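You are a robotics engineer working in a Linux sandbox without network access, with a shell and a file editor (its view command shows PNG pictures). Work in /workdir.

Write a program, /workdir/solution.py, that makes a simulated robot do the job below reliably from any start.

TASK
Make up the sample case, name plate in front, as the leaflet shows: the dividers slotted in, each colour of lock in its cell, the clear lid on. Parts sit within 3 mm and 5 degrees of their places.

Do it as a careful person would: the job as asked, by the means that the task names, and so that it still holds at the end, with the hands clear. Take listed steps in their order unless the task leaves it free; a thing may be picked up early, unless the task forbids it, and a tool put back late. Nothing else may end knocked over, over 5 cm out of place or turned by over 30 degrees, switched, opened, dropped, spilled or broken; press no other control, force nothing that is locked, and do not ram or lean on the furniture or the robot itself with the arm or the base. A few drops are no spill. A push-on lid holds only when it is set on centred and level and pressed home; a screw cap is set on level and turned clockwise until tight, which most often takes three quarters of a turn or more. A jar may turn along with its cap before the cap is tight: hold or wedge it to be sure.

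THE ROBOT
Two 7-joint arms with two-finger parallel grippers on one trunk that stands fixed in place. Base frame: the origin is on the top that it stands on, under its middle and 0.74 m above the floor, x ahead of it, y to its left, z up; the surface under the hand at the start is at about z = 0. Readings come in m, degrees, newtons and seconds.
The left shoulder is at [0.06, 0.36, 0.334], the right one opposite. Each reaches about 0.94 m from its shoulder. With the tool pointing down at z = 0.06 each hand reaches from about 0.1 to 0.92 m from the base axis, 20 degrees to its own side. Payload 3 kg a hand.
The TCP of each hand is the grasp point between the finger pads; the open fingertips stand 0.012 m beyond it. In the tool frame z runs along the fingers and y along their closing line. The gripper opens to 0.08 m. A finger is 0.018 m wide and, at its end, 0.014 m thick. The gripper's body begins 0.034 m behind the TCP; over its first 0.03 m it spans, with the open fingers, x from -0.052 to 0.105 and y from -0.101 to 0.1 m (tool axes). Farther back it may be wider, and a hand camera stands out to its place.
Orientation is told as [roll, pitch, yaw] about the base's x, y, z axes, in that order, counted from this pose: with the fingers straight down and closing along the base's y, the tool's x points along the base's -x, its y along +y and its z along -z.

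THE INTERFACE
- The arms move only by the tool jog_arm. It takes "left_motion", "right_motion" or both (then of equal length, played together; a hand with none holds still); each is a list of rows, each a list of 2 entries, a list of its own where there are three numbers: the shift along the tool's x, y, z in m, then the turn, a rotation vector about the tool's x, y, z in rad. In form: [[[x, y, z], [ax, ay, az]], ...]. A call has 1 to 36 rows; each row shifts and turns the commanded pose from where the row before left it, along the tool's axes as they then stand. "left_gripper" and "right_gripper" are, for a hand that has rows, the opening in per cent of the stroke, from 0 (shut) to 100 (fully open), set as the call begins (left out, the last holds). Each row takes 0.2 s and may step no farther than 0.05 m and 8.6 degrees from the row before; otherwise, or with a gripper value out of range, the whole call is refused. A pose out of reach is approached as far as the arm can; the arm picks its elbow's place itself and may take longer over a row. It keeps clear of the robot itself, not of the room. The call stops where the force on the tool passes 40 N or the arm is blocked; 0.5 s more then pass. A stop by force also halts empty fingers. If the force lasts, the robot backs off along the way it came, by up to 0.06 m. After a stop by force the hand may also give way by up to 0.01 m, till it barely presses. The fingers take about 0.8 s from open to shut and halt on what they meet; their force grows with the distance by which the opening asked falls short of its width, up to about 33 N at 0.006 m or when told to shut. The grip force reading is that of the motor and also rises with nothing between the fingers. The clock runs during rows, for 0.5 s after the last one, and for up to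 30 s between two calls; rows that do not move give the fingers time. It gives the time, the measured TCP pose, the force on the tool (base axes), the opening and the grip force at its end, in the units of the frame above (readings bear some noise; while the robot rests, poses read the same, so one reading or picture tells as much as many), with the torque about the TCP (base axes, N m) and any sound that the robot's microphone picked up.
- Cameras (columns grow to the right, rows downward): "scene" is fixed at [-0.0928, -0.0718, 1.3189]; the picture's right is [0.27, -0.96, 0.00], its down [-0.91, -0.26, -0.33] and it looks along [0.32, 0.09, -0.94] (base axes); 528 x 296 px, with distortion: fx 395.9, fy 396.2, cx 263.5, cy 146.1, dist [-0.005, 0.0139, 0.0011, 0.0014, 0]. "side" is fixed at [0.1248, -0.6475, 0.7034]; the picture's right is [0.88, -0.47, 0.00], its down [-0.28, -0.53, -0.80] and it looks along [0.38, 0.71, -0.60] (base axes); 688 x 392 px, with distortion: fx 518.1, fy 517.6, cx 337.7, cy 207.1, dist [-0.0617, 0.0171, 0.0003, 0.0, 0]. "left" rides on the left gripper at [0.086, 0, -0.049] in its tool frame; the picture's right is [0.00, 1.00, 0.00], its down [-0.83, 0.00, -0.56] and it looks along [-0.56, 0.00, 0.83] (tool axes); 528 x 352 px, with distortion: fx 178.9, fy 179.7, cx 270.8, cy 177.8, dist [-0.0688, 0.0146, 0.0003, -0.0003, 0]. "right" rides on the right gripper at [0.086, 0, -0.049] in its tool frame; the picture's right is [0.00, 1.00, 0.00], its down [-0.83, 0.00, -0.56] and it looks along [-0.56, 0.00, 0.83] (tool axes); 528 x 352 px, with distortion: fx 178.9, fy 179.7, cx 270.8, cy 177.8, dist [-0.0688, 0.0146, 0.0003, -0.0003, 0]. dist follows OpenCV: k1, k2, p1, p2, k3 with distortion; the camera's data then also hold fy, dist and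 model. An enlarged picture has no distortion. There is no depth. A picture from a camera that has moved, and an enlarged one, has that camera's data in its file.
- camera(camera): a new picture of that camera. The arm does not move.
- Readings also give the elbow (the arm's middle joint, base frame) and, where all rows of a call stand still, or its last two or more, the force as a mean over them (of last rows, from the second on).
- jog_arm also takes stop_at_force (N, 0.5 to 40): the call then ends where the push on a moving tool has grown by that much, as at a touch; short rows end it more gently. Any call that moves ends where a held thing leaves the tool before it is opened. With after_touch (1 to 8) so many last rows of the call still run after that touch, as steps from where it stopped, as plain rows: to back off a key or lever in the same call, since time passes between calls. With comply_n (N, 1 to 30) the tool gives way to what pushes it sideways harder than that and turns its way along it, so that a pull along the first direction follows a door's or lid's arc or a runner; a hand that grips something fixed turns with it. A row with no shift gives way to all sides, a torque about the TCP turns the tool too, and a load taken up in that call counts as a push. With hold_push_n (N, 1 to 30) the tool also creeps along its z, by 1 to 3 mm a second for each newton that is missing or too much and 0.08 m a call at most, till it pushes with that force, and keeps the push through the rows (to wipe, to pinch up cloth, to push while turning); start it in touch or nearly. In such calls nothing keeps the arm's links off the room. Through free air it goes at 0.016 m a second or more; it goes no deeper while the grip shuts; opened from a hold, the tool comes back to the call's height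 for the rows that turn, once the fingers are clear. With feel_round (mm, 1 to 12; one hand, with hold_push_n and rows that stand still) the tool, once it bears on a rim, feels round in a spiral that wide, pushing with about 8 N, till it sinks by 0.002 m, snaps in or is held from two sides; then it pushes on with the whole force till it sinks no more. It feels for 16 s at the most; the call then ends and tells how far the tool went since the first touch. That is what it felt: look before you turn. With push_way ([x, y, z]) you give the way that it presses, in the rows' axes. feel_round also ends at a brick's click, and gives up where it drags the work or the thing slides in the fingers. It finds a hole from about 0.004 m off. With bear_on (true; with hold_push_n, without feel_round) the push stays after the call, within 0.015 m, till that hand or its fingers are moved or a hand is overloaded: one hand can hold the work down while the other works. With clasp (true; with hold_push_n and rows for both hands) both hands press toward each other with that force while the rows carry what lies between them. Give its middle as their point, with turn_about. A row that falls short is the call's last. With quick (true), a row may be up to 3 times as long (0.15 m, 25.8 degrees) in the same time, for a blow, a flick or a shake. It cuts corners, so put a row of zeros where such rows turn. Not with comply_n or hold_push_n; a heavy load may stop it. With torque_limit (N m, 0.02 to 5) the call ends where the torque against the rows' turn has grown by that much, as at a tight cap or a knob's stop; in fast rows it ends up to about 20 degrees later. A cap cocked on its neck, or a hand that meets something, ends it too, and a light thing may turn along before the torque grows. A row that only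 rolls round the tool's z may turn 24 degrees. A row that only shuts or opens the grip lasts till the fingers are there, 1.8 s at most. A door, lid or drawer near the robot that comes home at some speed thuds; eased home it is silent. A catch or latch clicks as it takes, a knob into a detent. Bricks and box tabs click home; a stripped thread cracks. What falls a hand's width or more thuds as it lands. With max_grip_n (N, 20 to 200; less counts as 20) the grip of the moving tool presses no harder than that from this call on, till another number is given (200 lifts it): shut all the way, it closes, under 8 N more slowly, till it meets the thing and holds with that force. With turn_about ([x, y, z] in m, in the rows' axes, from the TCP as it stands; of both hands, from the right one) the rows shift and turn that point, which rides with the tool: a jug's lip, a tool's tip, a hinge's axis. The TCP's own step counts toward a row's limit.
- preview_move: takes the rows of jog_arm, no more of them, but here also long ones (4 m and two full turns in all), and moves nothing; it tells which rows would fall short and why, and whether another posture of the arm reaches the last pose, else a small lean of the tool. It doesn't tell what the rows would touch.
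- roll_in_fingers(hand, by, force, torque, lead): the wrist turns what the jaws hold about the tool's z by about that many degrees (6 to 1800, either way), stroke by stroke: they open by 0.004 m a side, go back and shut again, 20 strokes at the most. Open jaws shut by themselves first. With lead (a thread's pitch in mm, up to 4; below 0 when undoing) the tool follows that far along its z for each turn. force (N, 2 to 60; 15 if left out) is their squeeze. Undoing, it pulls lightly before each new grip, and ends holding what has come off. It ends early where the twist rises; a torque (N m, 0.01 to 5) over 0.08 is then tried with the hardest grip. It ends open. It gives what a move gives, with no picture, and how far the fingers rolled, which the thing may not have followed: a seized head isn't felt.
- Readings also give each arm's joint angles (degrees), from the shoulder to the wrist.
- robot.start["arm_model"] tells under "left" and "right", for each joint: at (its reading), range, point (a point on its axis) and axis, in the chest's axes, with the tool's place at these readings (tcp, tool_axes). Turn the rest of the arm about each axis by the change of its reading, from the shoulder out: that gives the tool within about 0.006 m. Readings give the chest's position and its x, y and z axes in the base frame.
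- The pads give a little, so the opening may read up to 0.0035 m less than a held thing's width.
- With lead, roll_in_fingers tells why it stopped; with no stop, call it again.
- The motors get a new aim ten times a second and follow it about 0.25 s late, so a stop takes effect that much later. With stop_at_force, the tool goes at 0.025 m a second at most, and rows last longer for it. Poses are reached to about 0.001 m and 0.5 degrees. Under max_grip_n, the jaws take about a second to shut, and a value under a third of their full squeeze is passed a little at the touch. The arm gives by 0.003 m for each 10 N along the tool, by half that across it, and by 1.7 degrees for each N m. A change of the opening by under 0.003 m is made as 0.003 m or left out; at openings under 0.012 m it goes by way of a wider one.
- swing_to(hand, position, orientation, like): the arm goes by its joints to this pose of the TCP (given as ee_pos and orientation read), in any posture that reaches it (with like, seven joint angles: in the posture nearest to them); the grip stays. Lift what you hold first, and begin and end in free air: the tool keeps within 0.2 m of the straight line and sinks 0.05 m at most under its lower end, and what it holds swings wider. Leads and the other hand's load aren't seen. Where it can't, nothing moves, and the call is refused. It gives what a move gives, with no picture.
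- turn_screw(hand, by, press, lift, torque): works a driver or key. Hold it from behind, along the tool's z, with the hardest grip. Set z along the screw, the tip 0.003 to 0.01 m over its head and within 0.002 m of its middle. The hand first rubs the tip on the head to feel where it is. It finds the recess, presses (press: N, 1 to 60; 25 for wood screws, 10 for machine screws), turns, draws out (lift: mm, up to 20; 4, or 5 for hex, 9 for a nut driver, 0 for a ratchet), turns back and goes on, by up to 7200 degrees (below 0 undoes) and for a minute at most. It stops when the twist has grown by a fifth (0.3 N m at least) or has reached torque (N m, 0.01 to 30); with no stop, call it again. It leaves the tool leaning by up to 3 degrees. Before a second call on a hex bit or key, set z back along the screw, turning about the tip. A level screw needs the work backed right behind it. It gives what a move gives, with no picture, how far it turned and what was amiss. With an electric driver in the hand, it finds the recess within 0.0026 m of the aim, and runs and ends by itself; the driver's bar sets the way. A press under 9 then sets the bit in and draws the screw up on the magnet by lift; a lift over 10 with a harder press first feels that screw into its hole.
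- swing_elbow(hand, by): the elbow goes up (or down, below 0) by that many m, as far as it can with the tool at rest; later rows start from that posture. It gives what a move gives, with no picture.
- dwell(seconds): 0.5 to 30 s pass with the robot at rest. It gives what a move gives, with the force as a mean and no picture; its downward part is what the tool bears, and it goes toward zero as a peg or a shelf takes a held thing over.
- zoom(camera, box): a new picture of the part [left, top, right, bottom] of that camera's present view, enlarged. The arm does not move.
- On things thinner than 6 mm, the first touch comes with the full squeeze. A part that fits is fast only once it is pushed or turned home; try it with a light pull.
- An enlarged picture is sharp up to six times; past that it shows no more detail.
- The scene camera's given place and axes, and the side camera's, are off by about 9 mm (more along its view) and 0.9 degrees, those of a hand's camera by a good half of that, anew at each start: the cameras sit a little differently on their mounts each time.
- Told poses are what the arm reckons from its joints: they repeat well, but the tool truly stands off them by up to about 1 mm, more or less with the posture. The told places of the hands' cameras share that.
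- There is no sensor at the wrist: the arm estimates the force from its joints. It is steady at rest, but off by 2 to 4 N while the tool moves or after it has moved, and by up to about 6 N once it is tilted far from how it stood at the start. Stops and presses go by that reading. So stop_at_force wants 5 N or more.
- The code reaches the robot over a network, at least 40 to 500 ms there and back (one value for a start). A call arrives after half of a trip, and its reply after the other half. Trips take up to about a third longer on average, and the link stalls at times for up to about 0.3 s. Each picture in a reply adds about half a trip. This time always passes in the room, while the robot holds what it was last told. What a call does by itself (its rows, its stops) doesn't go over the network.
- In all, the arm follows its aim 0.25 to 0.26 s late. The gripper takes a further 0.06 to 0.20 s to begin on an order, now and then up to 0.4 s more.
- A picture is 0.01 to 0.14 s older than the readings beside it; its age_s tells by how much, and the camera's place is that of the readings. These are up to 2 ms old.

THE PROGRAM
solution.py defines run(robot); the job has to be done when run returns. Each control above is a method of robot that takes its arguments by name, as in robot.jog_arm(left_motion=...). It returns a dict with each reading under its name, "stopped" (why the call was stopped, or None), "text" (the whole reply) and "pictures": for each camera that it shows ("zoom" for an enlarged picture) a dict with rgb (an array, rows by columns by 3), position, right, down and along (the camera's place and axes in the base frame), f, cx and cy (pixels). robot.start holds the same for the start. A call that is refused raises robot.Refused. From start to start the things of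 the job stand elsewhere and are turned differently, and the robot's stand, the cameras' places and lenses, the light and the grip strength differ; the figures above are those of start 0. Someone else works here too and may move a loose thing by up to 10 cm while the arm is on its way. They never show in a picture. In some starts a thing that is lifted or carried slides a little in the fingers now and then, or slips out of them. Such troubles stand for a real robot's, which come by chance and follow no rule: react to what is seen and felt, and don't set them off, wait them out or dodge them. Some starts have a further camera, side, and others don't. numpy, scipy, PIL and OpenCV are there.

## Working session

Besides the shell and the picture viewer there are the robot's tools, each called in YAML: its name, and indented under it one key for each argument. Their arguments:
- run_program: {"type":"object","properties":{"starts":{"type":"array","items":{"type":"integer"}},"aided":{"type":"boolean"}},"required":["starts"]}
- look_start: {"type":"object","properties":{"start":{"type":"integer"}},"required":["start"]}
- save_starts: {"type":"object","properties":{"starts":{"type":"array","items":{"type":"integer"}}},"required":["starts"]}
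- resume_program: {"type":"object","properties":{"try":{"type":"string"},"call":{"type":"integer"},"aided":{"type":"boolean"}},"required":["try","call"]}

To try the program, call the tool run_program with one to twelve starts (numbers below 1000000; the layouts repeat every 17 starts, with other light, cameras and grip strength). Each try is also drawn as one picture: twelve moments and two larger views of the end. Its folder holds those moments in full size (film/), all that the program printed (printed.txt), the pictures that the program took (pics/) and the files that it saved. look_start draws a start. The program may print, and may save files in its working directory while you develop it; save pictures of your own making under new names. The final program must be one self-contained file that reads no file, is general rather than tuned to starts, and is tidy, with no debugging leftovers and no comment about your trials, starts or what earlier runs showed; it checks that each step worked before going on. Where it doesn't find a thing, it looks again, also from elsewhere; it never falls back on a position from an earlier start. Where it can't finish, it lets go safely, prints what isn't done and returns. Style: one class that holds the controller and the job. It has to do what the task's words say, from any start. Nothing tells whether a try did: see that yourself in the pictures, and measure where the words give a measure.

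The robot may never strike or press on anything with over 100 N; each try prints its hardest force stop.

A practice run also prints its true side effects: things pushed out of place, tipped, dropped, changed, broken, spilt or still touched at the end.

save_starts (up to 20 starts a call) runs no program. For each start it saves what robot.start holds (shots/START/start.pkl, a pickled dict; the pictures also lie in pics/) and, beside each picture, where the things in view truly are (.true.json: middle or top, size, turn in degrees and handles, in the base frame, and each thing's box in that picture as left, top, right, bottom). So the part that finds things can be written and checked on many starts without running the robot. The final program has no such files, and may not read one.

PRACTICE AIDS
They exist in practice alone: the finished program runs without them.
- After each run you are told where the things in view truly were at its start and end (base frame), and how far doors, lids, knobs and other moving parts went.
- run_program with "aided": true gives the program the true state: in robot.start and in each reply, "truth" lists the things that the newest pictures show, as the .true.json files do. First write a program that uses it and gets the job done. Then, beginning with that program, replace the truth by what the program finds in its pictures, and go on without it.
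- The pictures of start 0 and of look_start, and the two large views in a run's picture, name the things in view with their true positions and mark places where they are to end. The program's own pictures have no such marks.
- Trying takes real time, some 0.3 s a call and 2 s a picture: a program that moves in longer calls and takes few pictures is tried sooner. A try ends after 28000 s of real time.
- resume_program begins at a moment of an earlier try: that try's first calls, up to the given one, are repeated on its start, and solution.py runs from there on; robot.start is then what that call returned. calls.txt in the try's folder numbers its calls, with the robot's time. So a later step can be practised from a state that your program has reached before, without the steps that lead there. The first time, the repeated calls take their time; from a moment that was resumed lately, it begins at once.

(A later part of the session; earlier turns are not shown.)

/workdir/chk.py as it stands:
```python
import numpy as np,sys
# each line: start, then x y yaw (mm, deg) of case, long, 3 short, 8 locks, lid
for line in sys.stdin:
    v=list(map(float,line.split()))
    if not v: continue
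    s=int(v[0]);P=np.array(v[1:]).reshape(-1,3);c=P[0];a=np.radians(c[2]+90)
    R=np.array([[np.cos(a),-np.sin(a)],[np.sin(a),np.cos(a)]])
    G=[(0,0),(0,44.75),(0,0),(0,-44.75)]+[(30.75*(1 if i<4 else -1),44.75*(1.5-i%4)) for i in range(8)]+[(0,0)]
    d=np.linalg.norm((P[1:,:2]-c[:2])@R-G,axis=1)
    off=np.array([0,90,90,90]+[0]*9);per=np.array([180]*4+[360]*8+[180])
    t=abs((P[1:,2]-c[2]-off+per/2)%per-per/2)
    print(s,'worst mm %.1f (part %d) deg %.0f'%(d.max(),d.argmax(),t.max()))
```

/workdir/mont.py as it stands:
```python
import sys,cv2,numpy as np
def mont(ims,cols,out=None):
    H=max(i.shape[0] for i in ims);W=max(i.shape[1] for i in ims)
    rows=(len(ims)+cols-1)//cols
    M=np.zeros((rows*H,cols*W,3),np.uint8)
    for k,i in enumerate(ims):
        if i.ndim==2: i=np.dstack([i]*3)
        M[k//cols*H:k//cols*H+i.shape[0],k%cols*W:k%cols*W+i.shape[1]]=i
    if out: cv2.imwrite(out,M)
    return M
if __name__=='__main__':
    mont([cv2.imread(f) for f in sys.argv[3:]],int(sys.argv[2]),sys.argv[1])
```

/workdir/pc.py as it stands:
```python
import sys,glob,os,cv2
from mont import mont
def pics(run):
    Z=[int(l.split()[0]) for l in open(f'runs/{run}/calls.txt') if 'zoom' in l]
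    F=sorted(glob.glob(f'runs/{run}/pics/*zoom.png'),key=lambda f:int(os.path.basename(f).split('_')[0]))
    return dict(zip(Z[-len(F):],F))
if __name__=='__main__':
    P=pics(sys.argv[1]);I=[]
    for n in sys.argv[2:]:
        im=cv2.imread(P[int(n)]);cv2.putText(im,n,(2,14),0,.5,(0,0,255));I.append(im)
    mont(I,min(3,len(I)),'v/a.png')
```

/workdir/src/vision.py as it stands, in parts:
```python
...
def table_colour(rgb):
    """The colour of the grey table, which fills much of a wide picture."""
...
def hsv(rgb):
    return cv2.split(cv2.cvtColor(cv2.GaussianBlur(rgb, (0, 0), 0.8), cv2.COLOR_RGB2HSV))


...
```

run_program:
  starts: [152,153,154,155,156,157,158,159,160,163,150,151]

```text
start 152: the program ran to its end; ended at 874 s after 421 calls; force stops 0; side effects: none; picture: runs/068_start152/film.png
truly, at the start (base frame, m): sample case middle [0.277, -0.08, 0.019], turned -84.0 degrees; long divider middle [0.465, 0.238, 0.017], turned -97.0 degrees; short divider middle [0.37, 0.25, 0.017], turned -97.0 degrees; short divider middle [0.402, 0.246, 0.017], turned -97.0 degrees; short divider middle [0.433, 0.242, 0.017], turned -97.0 degrees; red sample lock middle [0.503, -0.017, 0.009], turned -84.0 degrees; orange sample lock middle [0.433, -0.077, 0.009], turned -92.0 degrees; yellow sample lock middle [0.486, -0.215, 0.009], turned -119.0 degrees; green sample lock middle [0.382, 0.093, 0.009], turned -76.0 degrees; blue sample lock middle [0.397, -0.165, 0.009], turned -175.0 degrees; purple sample lock middle [0.47, -0.148, 0.009], turned -118.0 degrees; white sample lock middle [0.424, 0.009, 0.009], turned -101.0 degrees; black sample lock middle [0.47, 0.093, 0.009], turned -78.0 degrees; clear case lid middle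 [0.243, 0.193, 0.012], turned -74.0 degrees; large spring middle [0.43, -0.283, 0.021], turned -90.0 degrees; sample leaflet middle [0.639, 0.06, 0.133], turned -90.0 degrees
truly, at the end (base frame, m): sample case middle [0.276, -0.08, 0.019], turned -84.0 degrees; long divider middle [0.277, -0.08, 0.018], turned -84.0 degrees; short divider middle [0.271, -0.035, 0.018], turned -174.0 degrees; short divider middle [0.277, -0.08, 0.018], turned -174.0 degrees; short divider middle [0.282, -0.124, 0.018], turned -174.0 degrees; red sample lock middle [0.301, -0.01, 0.015], turned -84.0 degrees; orange sample lock middle [0.305, -0.055, 0.015], turned -84.0 degrees; yellow sample lock middle [0.31, -0.099, 0.015], turned -84.0 degrees; green sample lock middle [0.314, -0.143, 0.015], turned -83.0 degrees; blue sample lock middle [0.239, -0.016, 0.015], turned -84.0 degrees; purple sample lock middle [0.242, -0.062, 0.015], turned -84.0 degrees; white sample lock middle [0.249, -0.106, 0.015], turned -84.0 degrees; black sample lock middle [0.254, -0.15, 0.015], turned -84.0 degrees; clear case lid middle [0.278, -0.08, 0.042], turned -84.0 degrees; large spring middle [0.43, -0.467, 0.021], turned -90.0 degrees; large plunger middle [0.49, -0.511, 0.023], turned -90.0 degrees
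The case is made up.

start 153: the program ran to its end; ended at 1052 s after 459 calls; force stops 0; side effects: none; picture: runs/068_start153/film.png
truly, at the start (base frame, m): sample case middle [0.29, -0.077, 0.019], turned -104.0 degrees; long divider middle [0.488, 0.178, 0.017], turned -76.0 degrees; short divider middle [0.395, 0.155, 0.017], turned -76.0 degrees; short divider middle [0.426, 0.163, 0.017], turned -76.0 degrees; short divider middle [0.457, 0.17, 0.017], turned -76.0 degrees; red sample lock middle [0.5, -0.02, 0.009], turned -81.0 degrees; orange sample lock middle [0.426, -0.084, 0.009], turned -99.0 degrees; yellow sample lock middle [0.495, -0.176, 0.009], turned 24.0 degrees; green sample lock middle [0.427, 0.046, 0.009], turned 40.0 degrees; blue sample lock middle [0.426, -0.189, 0.009], turned -102.0 degrees; purple sample lock middle [0.5, -0.105, 0.009], turned -86.0 degrees; white sample lock middle [0.425, -0.017, 0.009], turned -81.0 degrees; black sample lock middle [0.495, 0.055, 0.009], turned -94.0 degrees; clear case lid middle [0.274, 0.222, 0.012], turned -75.0 degrees; lock leaflet middle [0.639, -0.42, 0.133], turned -90.0 degrees; sample leaflet middle [0.639, 0.06, 0.133], turned -90.0 degrees
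truly, at the end (base frame, m): sample case middle [0.291, -0.078, 0.019], turned -104.0 degrees; long divider middle [0.291, -0.078, 0.018], turned -104.0 degrees; short divider middle [0.302, -0.034, 0.018], turned 166.0 degrees; short divider middle [0.291, -0.078, 0.018], turned 166.0 degrees; short divider middle [0.28, -0.121, 0.018], turned 166.0 degrees; red sample lock middle [0.337, -0.02, 0.015], turned -104.0 degrees; orange sample lock middle [0.327, -0.063, 0.015], turned -103.0 degrees; yellow sample lock middle [0.315, -0.107, 0.015], turned -104.0 degrees; green sample lock middle [0.304, -0.151, 0.015], turned -103.0 degrees; blue sample lock middle [0.278, -0.005, 0.015], turned -105.0 degrees; purple sample lock middle [0.267, -0.048, 0.015], turned -104.0 degrees; white sample lock middle [0.256, -0.091, 0.015], turned -105.0 degrees; black sample lock middle [0.244, -0.135, 0.015], turned -104.0 degrees; clear case lid middle [0.292, -0.079, 0.042], turned -104.0 degrees; large spring middle [0.43, -0.467, 0.021], turned -90.0 degrees; large plunger middle [0.49, -0.511, 0.023], turned -90.0 degrees
The case is made up.

start 154: the program ran to its end; ended at 1749 s after 850 calls; force stops 1, the hardest at 40 N; side effects: none; picture: runs/068_start154/film.png
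truly, at the start (base frame, m): sample case middle [0.264, -0.045, 0.019], turned -75.0 degrees; long divider middle [0.494, 0.172, 0.017], turned -100.0 degrees; short divider middle [0.399, 0.188, 0.017], turned -100.0 degrees; short divider middle [0.43, 0.183, 0.017], turned -100.0 degrees; short divider middle [0.462, 0.178, 0.017], turned -100.0 degrees; red sample lock middle [0.497, -0.031, 0.009], turned -85.0 degrees; orange sample lock middle [0.425, -0.079, 0.009], turned -95.0 degrees; yellow sample lock middle [0.467, -0.198, 0.009], turned -68.0 degrees; green sample lock middle [0.422, 0.081, 0.009], turned -87.0 degrees; blue sample lock middle [0.353, -0.206, 0.009], turned -69.0 degrees; purple sample lock middle [0.5, -0.127, 0.009], turned -127.0 degrees; white sample lock middle [0.399, -0.016, 0.009], turned -84.0 degrees; black sample lock middle [0.504, 0.037, 0.009], turned -117.0 degrees; clear case lid middle [0.233, 0.192, 0.012], turned -104.0 degrees; sample leaflet middle [0.649, 0.046, 0.133], turned -90.0 degrees; large spring middle [0.43, -0.283, 0.021], turned -90.0 degrees
truly, at the end (base frame, m): sample case middle [0.265, -0.044, 0.019], turned -75.0 degrees; long divider middle [0.265, -0.044, 0.018], turned -75.0 degrees; short divider middle [0.254, -0.001, 0.018], turned -165.0 degrees; short divider middle [0.265, -0.044, 0.018], turned -165.0 degrees; short divider middle [0.277, -0.087, 0.018], turned -165.0 degrees; red sample lock middle [0.277, 0.029, 0.015], turned -75.0 degrees; orange sample lock middle [0.29, -0.015, 0.015], turned -76.0 degrees; yellow sample lock middle [0.3, -0.058, 0.015], turned -75.0 degrees; green sample lock middle [0.312, -0.101, 0.015], turned -76.0 degrees; blue sample lock middle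 [0.219, 0.013, 0.015], turned -75.0 degrees; purple sample lock middle [0.229, -0.03, 0.015], turned -75.0 degrees; white sample lock middle [0.24, -0.074, 0.015], turned -76.0 degrees; black sample lock middle [0.252, -0.117, 0.015], turned -75.0 degrees; clear case lid middle [0.265, -0.044, 0.042], turned -75.0 degrees; large spring middle [0.43, -0.467, 0.021], turned -90.0 degrees; large plunger middle [0.49, -0.511, 0.023], turned -90.0 degrees
put the lid on: the white lock does not lie flat in the middle of its cell
put the lid on: there is no room to take hold of the lock
put the lid on: there is no room to take hold of the lock
put the lid on: there is no room to take hold of the lock
put the lid on: there is no room to take hold of the lock
put the lid on: there is no room to take hold of the lock
put the lid on: there is no room to take hold of the lock
put the lid on: the lock lies too near the leaflet
put the lid on: there is no room to take hold of the lock
The case is made up.

start 155: the program ran to its end; ended at 998 s after 495 calls; force stops 0; side effects: none; picture: runs/068_start155/film.png
truly, at the start (base frame, m): sample case middle [0.273, -0.037, 0.019], turned -85.0 degrees; long divider middle [0.474, 0.185, 0.017], turned -107.0 degrees; short divider middle [0.382, 0.213, 0.017], turned -107.0 degrees; short divider middle [0.413, 0.204, 0.017], turned -107.0 degrees; short divider middle [0.443, 0.195, 0.017], turned -107.0 degrees; red sample lock middle [0.496, -0.006, 0.009], turned 97.0 degrees; orange sample lock middle [0.344, -0.192, 0.009], turned -128.0 degrees; yellow sample lock middle [0.494, -0.136, 0.009], turned -95.0 degrees; green sample lock middle [0.402, 0.042, 0.009], turned -84.0 degrees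; blue sample lock middle [0.43, -0.079, 0.009], turned -61.0 degrees; purple sample lock middle [0.418, -0.17, 0.009], turned -58.0 degrees; white sample lock middle [0.409, -0.017, 0.009], turned -92.0 degrees; black sample lock middle [0.489, 0.064, 0.009], turned -93.0 degrees; clear case lid middle [0.223, 0.205, 0.012], turned -94.0 degrees; sample leaflet middle [0.648, 0.113, 0.133], turned -90.0 degrees; large spring middle [0.43, -0.283, 0.021], turned -90.0 degrees
truly, at the end (base frame, m): sample case middle [0.273, -0.037, 0.019], turned -85.0 degrees; long divider middle [0.274, -0.037, 0.018], turned -85.0 degrees; short divider middle [0.27, 0.008, 0.018], turned -175.0 degrees; short divider middle [0.274, -0.037, 0.018], turned -175.0 degrees; short divider middle [0.277, -0.082, 0.018], turned -175.0 degrees; red sample lock middle [0.299, 0.032, 0.015], turned -85.0 degrees; orange sample lock middle [0.302, -0.013, 0.015], turned -85.0 degrees; yellow sample lock middle [0.306, -0.056, 0.015], turned -85.0 degrees; green sample lock middle [0.309, -0.102, 0.015], turned -85.0 degrees; blue sample lock middle [0.238, 0.027, 0.015], turned -86.0 degrees; purple sample lock middle [0.241, -0.018, 0.015], turned -85.0 degrees; white sample lock middle [0.244, -0.062, 0.015], turned -85.0 degrees; black sample lock middle [0.248, -0.107, 0.015], turned -85.0 degrees; clear case lid middle [0.274, -0.037, 0.042], turned -85.0 degrees; large spring middle [0.43, -0.467, 0.021], turned -90.0 degrees; large plunger middle [0.49, -0.511, 0.023], turned -90.0 degrees
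lay in the black lock: the lock is not where it was
The case is made up.

start 156: the program ran to its end; ended at 1011 s after 519 calls; force stops 0; side effects: none; picture: runs/068_start156/film.png
truly, at the start (base frame, m): sample case middle [0.27, -0.037, 0.019], turned -84.0 degrees; long divider middle [0.49, 0.22, 0.017], turned -91.0 degrees; short divider middle [0.394, 0.222, 0.017], turned -91.0 degrees; short divider middle [0.426, 0.221, 0.017], turned -91.0 degrees; short divider middle [0.458, 0.22, 0.017], turned -91.0 degrees; red sample lock middle [0.493, -0.023, 0.009], turned -93.0 degrees; orange sample lock middle [0.405, -0.075, 0.009], turned -97.0 degrees; yellow sample lock middle [0.489, -0.19, 0.009], turned 21.0 degrees; green sample lock middle [0.407, 0.05, 0.009], turned -63.0 degrees; blue sample lock middle [0.385, -0.183, 0.009], turned -51.0 degrees; purple sample lock middle [0.493, -0.116, 0.009], turned -75.0 degrees; white sample lock middle [0.412, -0.014, 0.009], turned -77.0 degrees; black sample lock middle [0.485, 0.061, 0.009], turned -69.0 degrees; clear case lid middle [0.287, 0.189, 0.012], turned -86.0 degrees; sample leaflet middle [0.641, 0.076, 0.133], turned -90.0 degrees; lock leaflet middle [0.639, -0.42, 0.133], turned -90.0 degrees
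truly, at the end (base frame, m): sample case middle [0.27, -0.036, 0.019], turned -84.0 degrees; long divider middle [0.271, -0.036, 0.018], turned -84.0 degrees; short divider middle [0.266, 0.009, 0.018], turned -174.0 degrees; short divider middle [0.271, -0.036, 0.018], turned -174.0 degrees; short divider middle [0.276, -0.08, 0.018], turned -174.0 degrees; red sample lock middle [0.294, 0.034, 0.015], turned -85.0 degrees; orange sample lock middle [0.299, -0.01, 0.015], turned -83.0 degrees; yellow sample lock middle [0.304, -0.055, 0.015], turned -84.0 degrees; green sample lock middle [0.308, -0.1, 0.015], turned -85.0 degrees; blue sample lock middle [0.233, 0.027, 0.015], turned -85.0 degrees; purple sample lock middle [0.238, -0.016, 0.015], turned -84.0 degrees; white sample lock middle [0.242, -0.061, 0.015], turned -83.0 degrees; black sample lock middle [0.247, -0.106, 0.015], turned -85.0 degrees; clear case lid middle [0.271, -0.035, 0.042], turned -84.0 degrees; large spring middle [0.43, -0.467, 0.021], turned -90.0 degrees; large plunger middle [0.49, -0.511, 0.023], turned -90.0 degrees
lay in the yellow lock: it slipped out of the fingers
lay in the white lock: the lock is not where it was
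The case is made up.

start 157: the program ran to its end; ended at 1179 s after 507 calls; force stops 3, the hardest at 40 N; side effects: none; picture: runs/068_start157/film.png
truly, at the start (base frame, m): sample case middle [0.222, -0.012, 0.019], turned 103.0 degrees; long divider middle [0.446, 0.246, 0.017], turned -96.0 degrees; short divider middle [0.35, 0.256, 0.017], turned -96.0 degrees; short divider middle [0.382, 0.253, 0.017], turned -96.0 degrees; short divider middle [0.414, 0.249, 0.017], turned -96.0 degrees; red sample lock middle [0.445, 0.024, 0.009], turned -99.0 degrees; orange sample lock middle [0.379, -0.025, 0.009], turned -92.0 degrees; yellow sample lock middle [0.373, -0.163, 0.009], turned -88.0 degrees; green sample lock middle [0.383, 0.138, 0.009], turned -110.0 degrees; blue sample lock middle [0.274, -0.162, 0.009], turned -64.0 degrees; purple sample lock middle [0.384, -0.074, 0.009], turned -97.0 degrees; white sample lock middle [0.355, 0.065, 0.009], turned -104.0 degrees; black sample lock middle [0.45, 0.107, 0.009], turned -84.0 degrees; clear case lid middle [0.24, 0.259, 0.012], turned -93.0 degrees; sample leaflet middle [0.598, 0.095, 0.133], turned -89.0 degrees; divider holder middle [0.398, 0.251, 0.007], turned -96.0 degrees
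truly, at the end (base frame, m): sample case middle [0.222, -0.011, 0.019], turned -90.0 degrees; long divider middle [0.222, -0.011, 0.018], turned -91.0 degrees; short divider middle [0.223, 0.033, 0.018], turned 180.0 degrees; short divider middle [0.222, -0.011, 0.018], turned 180.0 degrees; short divider middle [0.222, -0.056, 0.018], turned 180.0 degrees; red sample lock middle [0.254, 0.056, 0.015], turned -91.0 degrees; orange sample lock middle [0.253, 0.011, 0.015], turned -91.0 degrees; yellow sample lock middle [0.253, -0.034, 0.015], turned -91.0 degrees; green sample lock middle [0.253, -0.079, 0.015], turned -90.0 degrees; blue sample lock middle [0.192, 0.056, 0.015], turned -90.0 degrees; purple sample lock middle [0.191, 0.011, 0.015], turned -91.0 degrees; white sample lock middle [0.191, -0.034, 0.015], turned -91.0 degrees; black sample lock middle [0.19, -0.079, 0.015], turned -91.0 degrees; clear case lid middle [0.223, -0.011, 0.042], turned -90.0 degrees; large plunger middle [0.44, -0.461, 0.023], turned -90.0 degrees; return spring middle [0.41, -0.675, 0.023], turned -90.0 degrees
lay in the blue lock: the lock is not where it was
The case is made up.

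start 158: the program ran to its end; ended at 946 s after 441 calls; force stops 0; side effects: none; picture: runs/068_start158/film.png
truly, at the start (base frame, m): sample case middle [0.265, -0.131, 0.019], turned -77.0 degrees; long divider middle [0.493, 0.192, 0.017], turned -82.0 degrees; short divider middle [0.398, 0.179, 0.017], turned -82.0 degrees; short divider middle [0.43, 0.183, 0.017], turned -82.0 degrees; short divider middle [0.462, 0.187, 0.017], turned -82.0 degrees; red sample lock middle [0.472, 0.07, 0.009], turned -90.0 degrees; orange sample lock middle [0.424, -0.116, 0.009], turned -94.0 degrees; yellow sample lock middle [0.503, -0.191, 0.009], turned -87.0 degrees; green sample lock middle [0.408, 0.056, 0.009], turned -87.0 degrees; blue sample lock middle [0.423, -0.199, 0.009], turned -59.0 degrees; purple sample lock middle [0.502, -0.084, 0.009], turned -91.0 degrees; white sample lock middle [0.431, -0.019, 0.009], turned -77.0 degrees; black sample lock middle [0.503, -0.005, 0.009], turned -96.0 degrees; clear case lid middle [0.258, 0.135, 0.012], turned -118.0 degrees; large spring middle [0.43, -0.333, 0.021], turned -90.0 degrees; large spring middle [0.43, -0.379, 0.021], turned -90.0 degrees
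truly, at the end (base frame, m): sample case middle [0.265, -0.131, 0.019], turned -77.0 degrees; long divider middle [0.266, -0.131, 0.018], turned -77.0 degrees; short divider middle [0.255, -0.088, 0.018], turned 13.0 degrees; short divider middle [0.266, -0.131, 0.018], turned 13.0 degrees; short divider middle [0.275, -0.175, 0.018], turned 13.0 degrees; red sample lock middle [0.279, -0.058, 0.015], turned -77.0 degrees; orange sample lock middle [0.29, -0.102, 0.015], turned -78.0 degrees; yellow sample lock middle [0.3, -0.146, 0.015], turned -77.0 degrees; green sample lock middle [0.31, -0.189, 0.015], turned -77.0 degrees; blue sample lock middle [0.22, -0.072, 0.015], turned -77.0 degrees; purple sample lock middle [0.23, -0.116, 0.015], turned -77.0 degrees; white sample lock middle [0.24, -0.16, 0.015], turned -76.0 degrees; black sample lock middle [0.249, -0.204, 0.015], turned -76.0 degrees; clear case lid middle [0.266, -0.131, 0.042], turned -77.0 degrees; large spring middle [0.43, -0.517, 0.021], turned -90.0 degrees; large spring middle [0.43, -0.471, 0.021], turned -90.0 degrees
The case is made up.

start 159: the program ran to its end; ended at 981 s after 490 calls; force stops 0; side effects: none; picture: runs/068_start159/film.png
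truly, at the start (base frame, m): sample case middle [0.267, -0.062, 0.019], turned -114.0 degrees; long divider middle [0.476, 0.21, 0.017], turned -104.0 degrees; short divider middle [0.383, 0.232, 0.017], turned -104.0 degrees; short divider middle [0.414, 0.225, 0.017], turned -104.0 degrees; short divider middle [0.445, 0.217, 0.017], turned -104.0 degrees; red sample lock middle [0.496, -0.012, 0.009], turned -90.0 degrees; orange sample lock middle [0.428, -0.075, 0.009], turned -92.0 degrees; yellow sample lock middle [0.497, -0.199, 0.009], turned -121.0 degrees; green sample lock middle [0.386, 0.093, 0.009], turned -95.0 degrees; blue sample lock middle [0.415, -0.136, 0.009], turned -64.0 degrees; purple sample lock middle [0.503, -0.071, 0.009], turned -103.0 degrees; white sample lock middle [0.416, -0.009, 0.009], turned -85.0 degrees; black sample lock middle [0.485, 0.042, 0.009], turned -94.0 degrees; clear case lid middle [0.224, 0.2, 0.012], turned -123.0 degrees; sample leaflet middle [0.642, 0.061, 0.133], turned -90.0 degrees; lock leaflet middle [0.639, -0.42, 0.133], turned -90.0 degrees
truly, at the end (base frame, m): sample case middle [0.266, -0.062, 0.019], turned -114.0 degrees; long divider middle [0.267, -0.063, 0.018], turned -114.0 degrees; short divider middle [0.285, -0.022, 0.018], turned 156.0 degrees; short divider middle [0.267, -0.062, 0.018], turned 156.0 degrees; short divider middle [0.248, -0.103, 0.018], turned 156.0 degrees; red sample lock middle [0.322, -0.013, 0.015], turned -114.0 degrees; orange sample lock middle [0.305, -0.054, 0.015], turned -114.0 degrees; yellow sample lock middle [0.286, -0.094, 0.015], turned -114.0 degrees; green sample lock middle [0.268, -0.137, 0.015], turned -114.0 degrees; blue sample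 lock middle [0.266, 0.011, 0.015], turned -114.0 degrees; purple sample lock middle [0.247, -0.029, 0.015], turned -114.0 degrees; white sample lock middle [0.229, -0.07, 0.015], turned -114.0 degrees; black sample lock middle [0.21, -0.111, 0.015], turned -115.0 degrees; clear case lid middle [0.266, -0.062, 0.042], turned -114.0 degrees; large spring middle [0.43, -0.467, 0.021], turned -90.0 degrees; large plunger middle [0.49, -0.511, 0.023], turned -90.0 degrees
The case is made up.

start 160: the program ran to its end; ended at 1011 s after 524 calls; force stops 0; side effects: none; picture: runs/068_start160/film.png
truly, at the start (base frame, m): sample case middle [0.284, -0.032, 0.019], turned -81.0 degrees; long divider middle [0.485, 0.288, 0.017], turned -91.0 degrees; short divider middle [0.389, 0.29, 0.017], turned -91.0 degrees; short divider middle [0.421, 0.289, 0.017], turned -91.0 degrees; short divider middle [0.453, 0.289, 0.017], turned -91.0 degrees; red sample lock middle [0.505, 0.037, 0.009], turned -89.0 degrees; orange sample lock middle [0.424, -0.037, 0.009], turned -121.0 degrees; yellow sample lock middle [0.503, -0.121, 0.009], turned -95.0 degrees; green sample lock middle [0.429, 0.154, 0.009], turned 15.0 degrees; blue sample lock middle [0.414, -0.135, 0.009], turned 88.0 degrees; purple sample lock middle [0.501, -0.019, 0.009], turned -80.0 degrees; white sample lock middle [0.413, 0.035, 0.009], turned -94.0 degrees; black sample lock middle [0.496, 0.12, 0.009], turned -93.0 degrees; clear case lid middle [0.253, 0.209, 0.012], turned -53.0 degrees; lock leaflet middle [0.639, -0.37, 0.133], turned -90.0 degrees; large plunger middle [0.49, -0.323, 0.023], turned -90.0 degrees
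truly, at the end (base frame, m): sample case middle [0.284, -0.032, 0.019], turned -81.0 degrees; long divider middle [0.285, -0.032, 0.018], turned -81.0 degrees; short divider middle [0.278, 0.013, 0.018], turned -172.0 degrees; short divider middle [0.285, -0.032, 0.018], turned -171.0 degrees; short divider middle [0.291, -0.076, 0.018], turned -171.0 degrees; red sample lock middle [0.305, 0.039, 0.015], turned -81.0 degrees; orange sample lock middle [0.312, -0.004, 0.015], turned -82.0 degrees; yellow sample lock middle [0.319, -0.049, 0.015], turned -82.0 degrees; green sample lock middle [0.324, -0.093, 0.015], turned -81.0 degrees; blue sample lock middle [0.243, 0.03, 0.015], turned -82.0 degrees; purple sample lock middle [0.25, -0.014, 0.015], turned -81.0 degrees; white sample lock middle [0.257, -0.058, 0.015], turned -81.0 degrees; black sample lock middle [0.264, -0.102, 0.015], turned -81.0 degrees; clear case lid middle [0.285, -0.031, 0.042], turned -81.0 degrees; large plunger middle [0.49, -0.461, 0.023], turned -90.0 degrees; orange cloth middle [0.269, 0.595, 0.018], its own corners [[0.174, 0.629, 0.001], [0.233, 0.503, 0.002], [0.39, 0.522, 0.001], [0.318, 0.684, 0.001]], 35% lying open
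lay in the black lock: the lock is not where it was
The case is made up.

start 163: the program ran to its end; ended at 1006 s after 493 calls; force stops 0; side effects: none; picture: runs/068_start163/film.png
truly, at the start (base frame, m): sample case middle [0.236, -0.065, 0.019], turned -103.0 degrees; long divider middle [0.375, 0.194, 0.017], turned -107.0 degrees; short divider middle [0.283, 0.223, 0.017], turned -107.0 degrees; short divider middle [0.314, 0.213, 0.017], turned -107.0 degrees; short divider middle [0.345, 0.204, 0.017], turned -107.0 degrees; red sample lock middle [0.442, -0.021, 0.009], turned -81.0 degrees; orange sample lock middle [0.386, -0.07, 0.009], turned -92.0 degrees; yellow sample lock middle [0.488, -0.177, 0.009], turned -85.0 degrees; green sample lock middle [0.301, 0.102, 0.009], turned -103.0 degrees; blue sample lock middle [0.381, -0.191, 0.009], turned -101.0 degrees; purple sample lock middle [0.451, -0.119, 0.009], turned -96.0 degrees; white sample lock middle [0.371, 0.012, 0.009], turned -82.0 degrees; black sample lock middle [0.446, 0.089, 0.009], turned -85.0 degrees; clear case lid middle [0.122, 0.178, 0.012], turned -114.0 degrees; sample leaflet middle [0.591, 0.068, 0.133], turned -89.0 degrees; large spring middle [0.38, -0.283, 0.021], turned -90.0 degrees
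truly, at the end (base frame, m): sample case middle [0.229, -0.065, 0.019], turned -105.0 degrees; long divider middle [0.23, -0.066, 0.018], turned -105.0 degrees; short divider middle [0.242, -0.022, 0.018], turned 165.0 degrees; short divider middle [0.23, -0.065, 0.018], turned 165.0 degrees; short divider middle [0.218, -0.109, 0.018], turned -15.0 degrees; red sample lock middle [0.277, -0.009, 0.015], turned -105.0 degrees; orange sample lock middle [0.266, -0.052, 0.015], turned -105.0 degrees; yellow sample lock middle [0.254, -0.095, 0.015], turned -105.0 degrees; green sample lock middle [0.242, -0.139, 0.015], turned -105.0 degrees; blue sample lock middle [0.218, 0.008, 0.015], turned -105.0 degrees; purple sample lock middle [0.206, -0.036, 0.015], turned -105.0 degrees; white sample lock middle [0.193, -0.079, 0.015], turned -105.0 degrees; black sample lock middle [0.182, -0.123, 0.015], turned -106.0 degrees; clear case lid middle [0.229, -0.065, 0.042], turned -105.0 degrees; large plunger middle [0.44, -0.511, 0.023], turned -90.0 degrees; large spring middle [0.38, -0.467, 0.021], turned -90.0 degrees
lay in the red lock: the lock is not where it was
The case is made up.

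start 150: the program ran to its end; ended at 1264 s after 522 calls; force stops 0; side effects: none; picture: runs/068_start150/film.png
truly, at the start (base frame, m): sample case middle [0.251, 0.063, 0.019], turned -95.0 degrees; long divider middle [0.492, 0.324, 0.017], turned -103.0 degrees; short divider middle [0.398, 0.345, 0.017], turned -103.0 degrees; short divider middle [0.429, 0.338, 0.017], turned -103.0 degrees; short divider middle [0.46, 0.331, 0.017], turned -103.0 degrees; red sample lock middle [0.502, 0.078, 0.009], turned -90.0 degrees; orange sample lock middle [0.316, -0.086, 0.009], turned -87.0 degrees; yellow sample lock middle [0.416, 0.019, 0.009], turned -75.0 degrees; green sample lock middle [0.425, 0.142, 0.009], turned -104.0 degrees; blue sample lock middle [0.418, -0.114, 0.009], turned -71.0 degrees; purple sample lock middle [0.498, -0.044, 0.009], turned -92.0 degrees; white sample lock middle [0.421, 0.077, 0.009], turned -85.0 degrees; black sample lock middle [0.414, 0.22, 0.009], turned -118.0 degrees; clear case lid middle [0.274, 0.334, 0.012], turned 103.0 degrees; divider holder middle [0.445, 0.334, 0.007], turned -103.0 degrees; sample leaflet middle [0.646, 0.149, 0.133], turned -89.0 degrees
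truly, at the end (base frame, m): sample case middle [0.245, 0.062, 0.019], turned -98.0 degrees; long divider middle [0.245, 0.062, 0.018], turned 82.0 degrees; short divider middle [0.251, 0.107, 0.018], turned 173.0 degrees; short divider middle [0.245, 0.062, 0.018], turned 172.0 degrees; short divider middle [0.239, 0.018, 0.018], turned 173.0 degrees; red sample lock middle [0.285, 0.125, 0.015], turned -98.0 degrees; orange sample lock middle [0.277, 0.08, 0.015], turned -98.0 degrees; yellow sample lock middle [0.273, 0.037, 0.015], turned -98.0 degrees; green sample lock middle [0.266, -0.008, 0.015], turned -97.0 degrees; blue sample lock middle [0.223, 0.132, 0.015], turned -98.0 degrees; purple sample lock middle [0.218, 0.088, 0.015], turned -98.0 degrees; white sample lock middle [0.211, 0.045, 0.015], turned -97.0 degrees; black sample lock middle [0.205, -0.001, 0.015], turned -98.0 degrees; clear case lid middle [0.246, 0.063, 0.042], turned 83.0 degrees; return spring middle [0.46, -0.625, 0.023], turned -90.0 degrees; return spring middle [0.46, -0.69, 0.023], turned -90.0 degrees
lay in the white lock: the lock is not where it was
The case is made up.

start 151: the program ran to its end; ended at 976 s after 470 calls; force stops 0; side effects: none; picture: runs/068_start151/film.png
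truly, at the start (base frame, m): sample case middle [0.295, 0.008, 0.019], turned -88.0 degrees; long divider middle [0.497, 0.321, 0.017], turned -87.0 degrees; short divider middle [0.401, 0.316, 0.017], turned -87.0 degrees; short divider middle [0.433, 0.318, 0.017], turned -87.0 degrees; short divider middle [0.465, 0.32, 0.017], turned -87.0 degrees; red sample lock middle [0.5, 0.081, 0.009], turned -86.0 degrees; orange sample lock middle [0.425, 0.018, 0.009], turned -84.0 degrees; yellow sample lock middle [0.503, -0.041, 0.009], turned -87.0 degrees; green sample lock middle [0.403, 0.191, 0.009], turned -85.0 degrees; blue sample lock middle [0.424, -0.061, 0.009], turned 32.0 degrees; purple sample lock middle [0.495, 0.009, 0.009], turned -103.0 degrees; white sample lock middle [0.428, 0.1, 0.009], turned -73.0 degrees; black sample lock middle [0.498, 0.186, 0.009], turned -97.0 degrees; clear case lid middle [0.268, 0.303, 0.012], turned -112.0 degrees; lock leaflet middle [0.639, -0.32, 0.133], turned -90.0 degrees; sample leaflet middle [0.639, 0.16, 0.133], turned -90.0 degrees
truly, at the end (base frame, m): sample case middle [0.295, 0.008, 0.019], turned -89.0 degrees; long divider middle [0.296, 0.008, 0.018], turned -89.0 degrees; short divider middle [0.294, 0.053, 0.018], turned 1.0 degrees; short divider middle [0.296, 0.008, 0.018], turned 1.0 degrees; short divider middle [0.297, -0.037, 0.018], turned 1.0 degrees; red sample lock middle [0.325, 0.077, 0.015], turned -89.0 degrees; orange sample lock middle [0.326, 0.032, 0.015], turned -88.0 degrees; yellow sample lock middle [0.328, -0.014, 0.015], turned -89.0 degrees; green sample lock middle [0.328, -0.058, 0.015], turned -88.0 degrees; blue sample lock middle [0.263, 0.076, 0.015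], turned -89.0 degrees; purple sample lock middle [0.265, 0.03, 0.015], turned -89.0 degrees; white sample lock middle [0.265, -0.015, 0.015], turned -89.0 degrees; black sample lock middle [0.266, -0.06, 0.015], turned -88.0 degrees; clear case lid middle [0.296, 0.008, 0.042], turned -89.0 degrees; return spring middle [0.46, -0.625, 0.023], turned -90.0 degrees; return spring middle [0.46, -0.69, 0.023], turned -90.0 degrees
The case is made up.
```

```bash
cd /workdir && cat > r068.txt <<'E'
152 276 -80 -84 277 -80 -84 271 -35 -174 277 -80 -174 282 -124 -174 301 -10 -84 305 -55 -84 310 -99 -84 314 -143 -83 239 -16 -84 242 -62 -84 249 -106 -84 254 -150 -84 278 -80 -84
153 291 -78 -104 291 -78 -104 302 -34 166 291 -78 166 280 -121 166 337 -20 -104 327 -63 -103 315 -107 -104 304 -151 -103 278 -5 -105 267 -48 -104 256 -91 -105 244 -135 -104 292 -79 -104
154 265 -44 -75 265 -44 -75 254 -1 -165 265 -44 -165 277 -87 -165 277 29 -75 290 -15 -76 300 -58 -75 312 -101 -76 219 13 -75 229 -30 -75 240 -74 -76 252 -117 -75 265 -44 -75
155 273 -37 -85 274 -37 -85 270 8 -175 274 -37 -175 277 -82 -175 299 32 -85 302 -13 -85 306 -56 -85 309 -102 -85 238 27 -86 241 -18 -85 244 -62 -85 248 -107 -85 274 -37 -85
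156 270 -36 -84 271 -36 -84 266 9 -174 271 -36 -174 276 -80 -174 294 34 -85 299 -10 -83 304 -55 -84 308 -100 -85 233 27 -85 238 -16 -84 242 -61 -83 247 -106 -85 271 -35 -84
157 222 -11 -90 222 -11 -91 223 33 180 222 -11 180 222 -56 180 254 56 -91 253 11 -91 253 -34 -91 253 -79 -90 192 56 -90 191 11 -91 191 -34 -91 190 -79 -91 223 -11 -90
158 265 -131 -77 266 -131 -77 255 -88 13 266 -131 13 275 -175 13 279 -58 -77 290 -102 -78 300 -146 -77 310 -189 -77 220 -72 -77 230 -116 -77 240 -160 -76 249 -204 -76 266 -131 -77
159 266 -62 -114 267 -63 -114 285 -22 156 267 -62 156 248 -103 156 322 -13 -114 305 -54 -114 286 -94 -114 268 -137 -114 266 11 -114 247 -29 -114 229 -70 -114 210 -111 -115 266 -62 -114
160 284 -32 -81 285 -32 -81 278 13 -172 285 -32 -171 291 -76 -171 305 39 -81 312 -4 -82 319 -49 -82 324 -93 -81 243 30 -82 250 -14 -81 257 -58 -81 264 -102 -81 285 -31 -81
163 229 -65 -105 230 -66 -105 242 -22 165 230 -65 165 218 -109 -15 277 -9 -105 266 -52 -105 254 -95 -105 242 -139 -105 218 8 -105 206 -36 -105 193 -79 -105 182 -123 -106 229 -65 -105
150 245 62 -98 245 62 82 251 107 173 245 62 172 239 18 173 285 125 -98 277 80 -98 273 37 -98 266 -8 -97 223 132 -98 218 88 -98 211 45 -97 205 -1 -98 246 63 83
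151 295 8 -89 296 8 -89 294 53 1 296 8 1 297 -37 1 325 77 -89 326 32 -88 328 -14 -89 328 -58 -88 263 76 -89 265 30 -89 265 -15 -89 266 -60 -88 296 8 -89
E
python3 chk.py < r068.txt; grep -v -E ' (jog_arm|zoom|swing_to|dwell)$' runs/068_start154/calls.txt runs/068_start157/calls.txt | cut -c1-200 | head -20; awk '$1>=420 && $1<=640 && $4!="jog_arm"{printf "%s:%s ",$1,substr($4,1,2)}' runs/068_start154/calls.txt
```

```text
152 worst mm 2.0 (part 12) deg 1
153 worst mm 1.4 (part 12) deg 1
154 worst mm 1.2 (part 5) deg 1
155 worst mm 1.5 (part 8) deg 1
156 worst mm 1.4 (part 3) deg 1
157 worst mm 1.5 (part 11) deg 1
158 worst mm 1.3 (part 11) deg 1
159 worst mm 1.8 (part 5) deg 1
160 worst mm 1.6 (part 5) deg 1
163 worst mm 1.6 (part 5) deg 1
150 worst mm 1.6 (part 6) deg 1
151 worst mm 1.9 (part 6) deg 1
426:zo 440:zo 454:zo 456:sw 457:sw 458:sw 460:zo 468:zo 469:zo 478:zo 479:zo 481:sw 483:zo 484:zo 486:zo 487:zo 489:zo 490:zo 492:zo 493:zo 495:zo 496:zo 498:zo 499:zo 501:zo 503:sw 505:zo 506:zo 508:zo 509:zo 511:zo 512:zo 514:zo 515:zo 517:zo 518:zo 520:zo 521:zo 523:zo 525:zo 527:zo 529:zo 532:zo 534:zo 536:zo 538:zo 540:zo 542:zo 545:zo 547:zo 550:zo 552:zo 554:sw 556:zo 557:zo 559:zo 560:zo 562:zo 563:zo 565:zo 566:zo 568:zo 569:zo 571:zo 572:zo 574:zo 577:zo 579:zo 581:sw 583:zo 584:zo 586:zo 587:zo 589:zo 590:zo 592:zo 593:zo 595:zo 596:zo 598:zo 599:zo 601:zo 604:zo 606:zo 608:sw 610:zo 611:zo 613:zo 614:zo 616:zo 617:zo 619:zo 620:zo 622:zo 623:zo 625:zo 626:zo 628:zo 631:zo 633:zo 635:zo 638:zo 
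```

```bash
cd /workdir && cat > t58.py <<'E'
exec(open('off.py').read().split("if __name__")[0])
import json
from pc import pics
P=pics('068_start154');ld=lambda n: cv2.imread(P[n])[...,::-1].astype(np.float32);K=sorted(P);I=[]
print(K[:14])
for n in (501,523,525):
  for W in (table_colour(ld(K[0])),table_colour(ld(K[6]))):
    rgb=np.float32(ld(n)/W);_,s,v=hsv(rgb);g=(s<.1)&(v>.5);m=np.median(rgb[g],0)
    if g.mean()>.08: rgb=np.float32(rgb/m)
    red,_,blue=cv2.split(cv2.blur(rgb,(5,5)));_,s,val=hsv(rgb)
    print(n,W,round(g.mean(),2),m,(blue/red)[160:200:10,262],val[160:200:10,262])
    if len(I)%3==0: I.append(cv2.imread(P[n]))
    I.append(np.uint8(np.dstack([(blue>.92*red)*255,(blue>.92*red)*(val>.8)*255,(val>.8)*255])))
I+=[cv2.imread(P[n]) for n in (542,547,552)]
mont(I,3,'v/a.png')
E
python3 t58.py
```

```text
[6, 8, 10, 12, 14, 16, 22, 24, 26, 28, 30, 32, 35, 37]
501 [132.44 122.22 120.44] 0.36 [1.02 1.03 1.05] [0.8  0.79 0.78 0.76] [0.82 0.82 0.77 0.77]
501 [141.16 137.24 135.32] 0.16 [0.91 0.88 0.89] [0.79 0.78 0.77 0.75] [0.87 0.86 0.81 0.81]
523 [132.44 122.22 120.44] 0.32 [0.91 0.92 0.94] [0.83 0.84 0.83 0.83] [1.71 1.69 1.69 1.7 ]
523 [141.16 137.24 135.32] 0.16 [0.81 0.77 0.77] [0.86 0.86 0.86 0.86] [1.8  1.78 1.78 1.79]
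525 [132.44 122.22 120.44] 0.74 [0.94 0.94 0.95] [1.02 1.03 1.02 1.02] [1.01 1.01 1.02 1.  ]
525 [141.16 137.24 135.32] 0.57 [0.88 0.84 0.84] [1.01 1.02 1.01 1.01] [1.01 1.01 1.02 1.  ]
```

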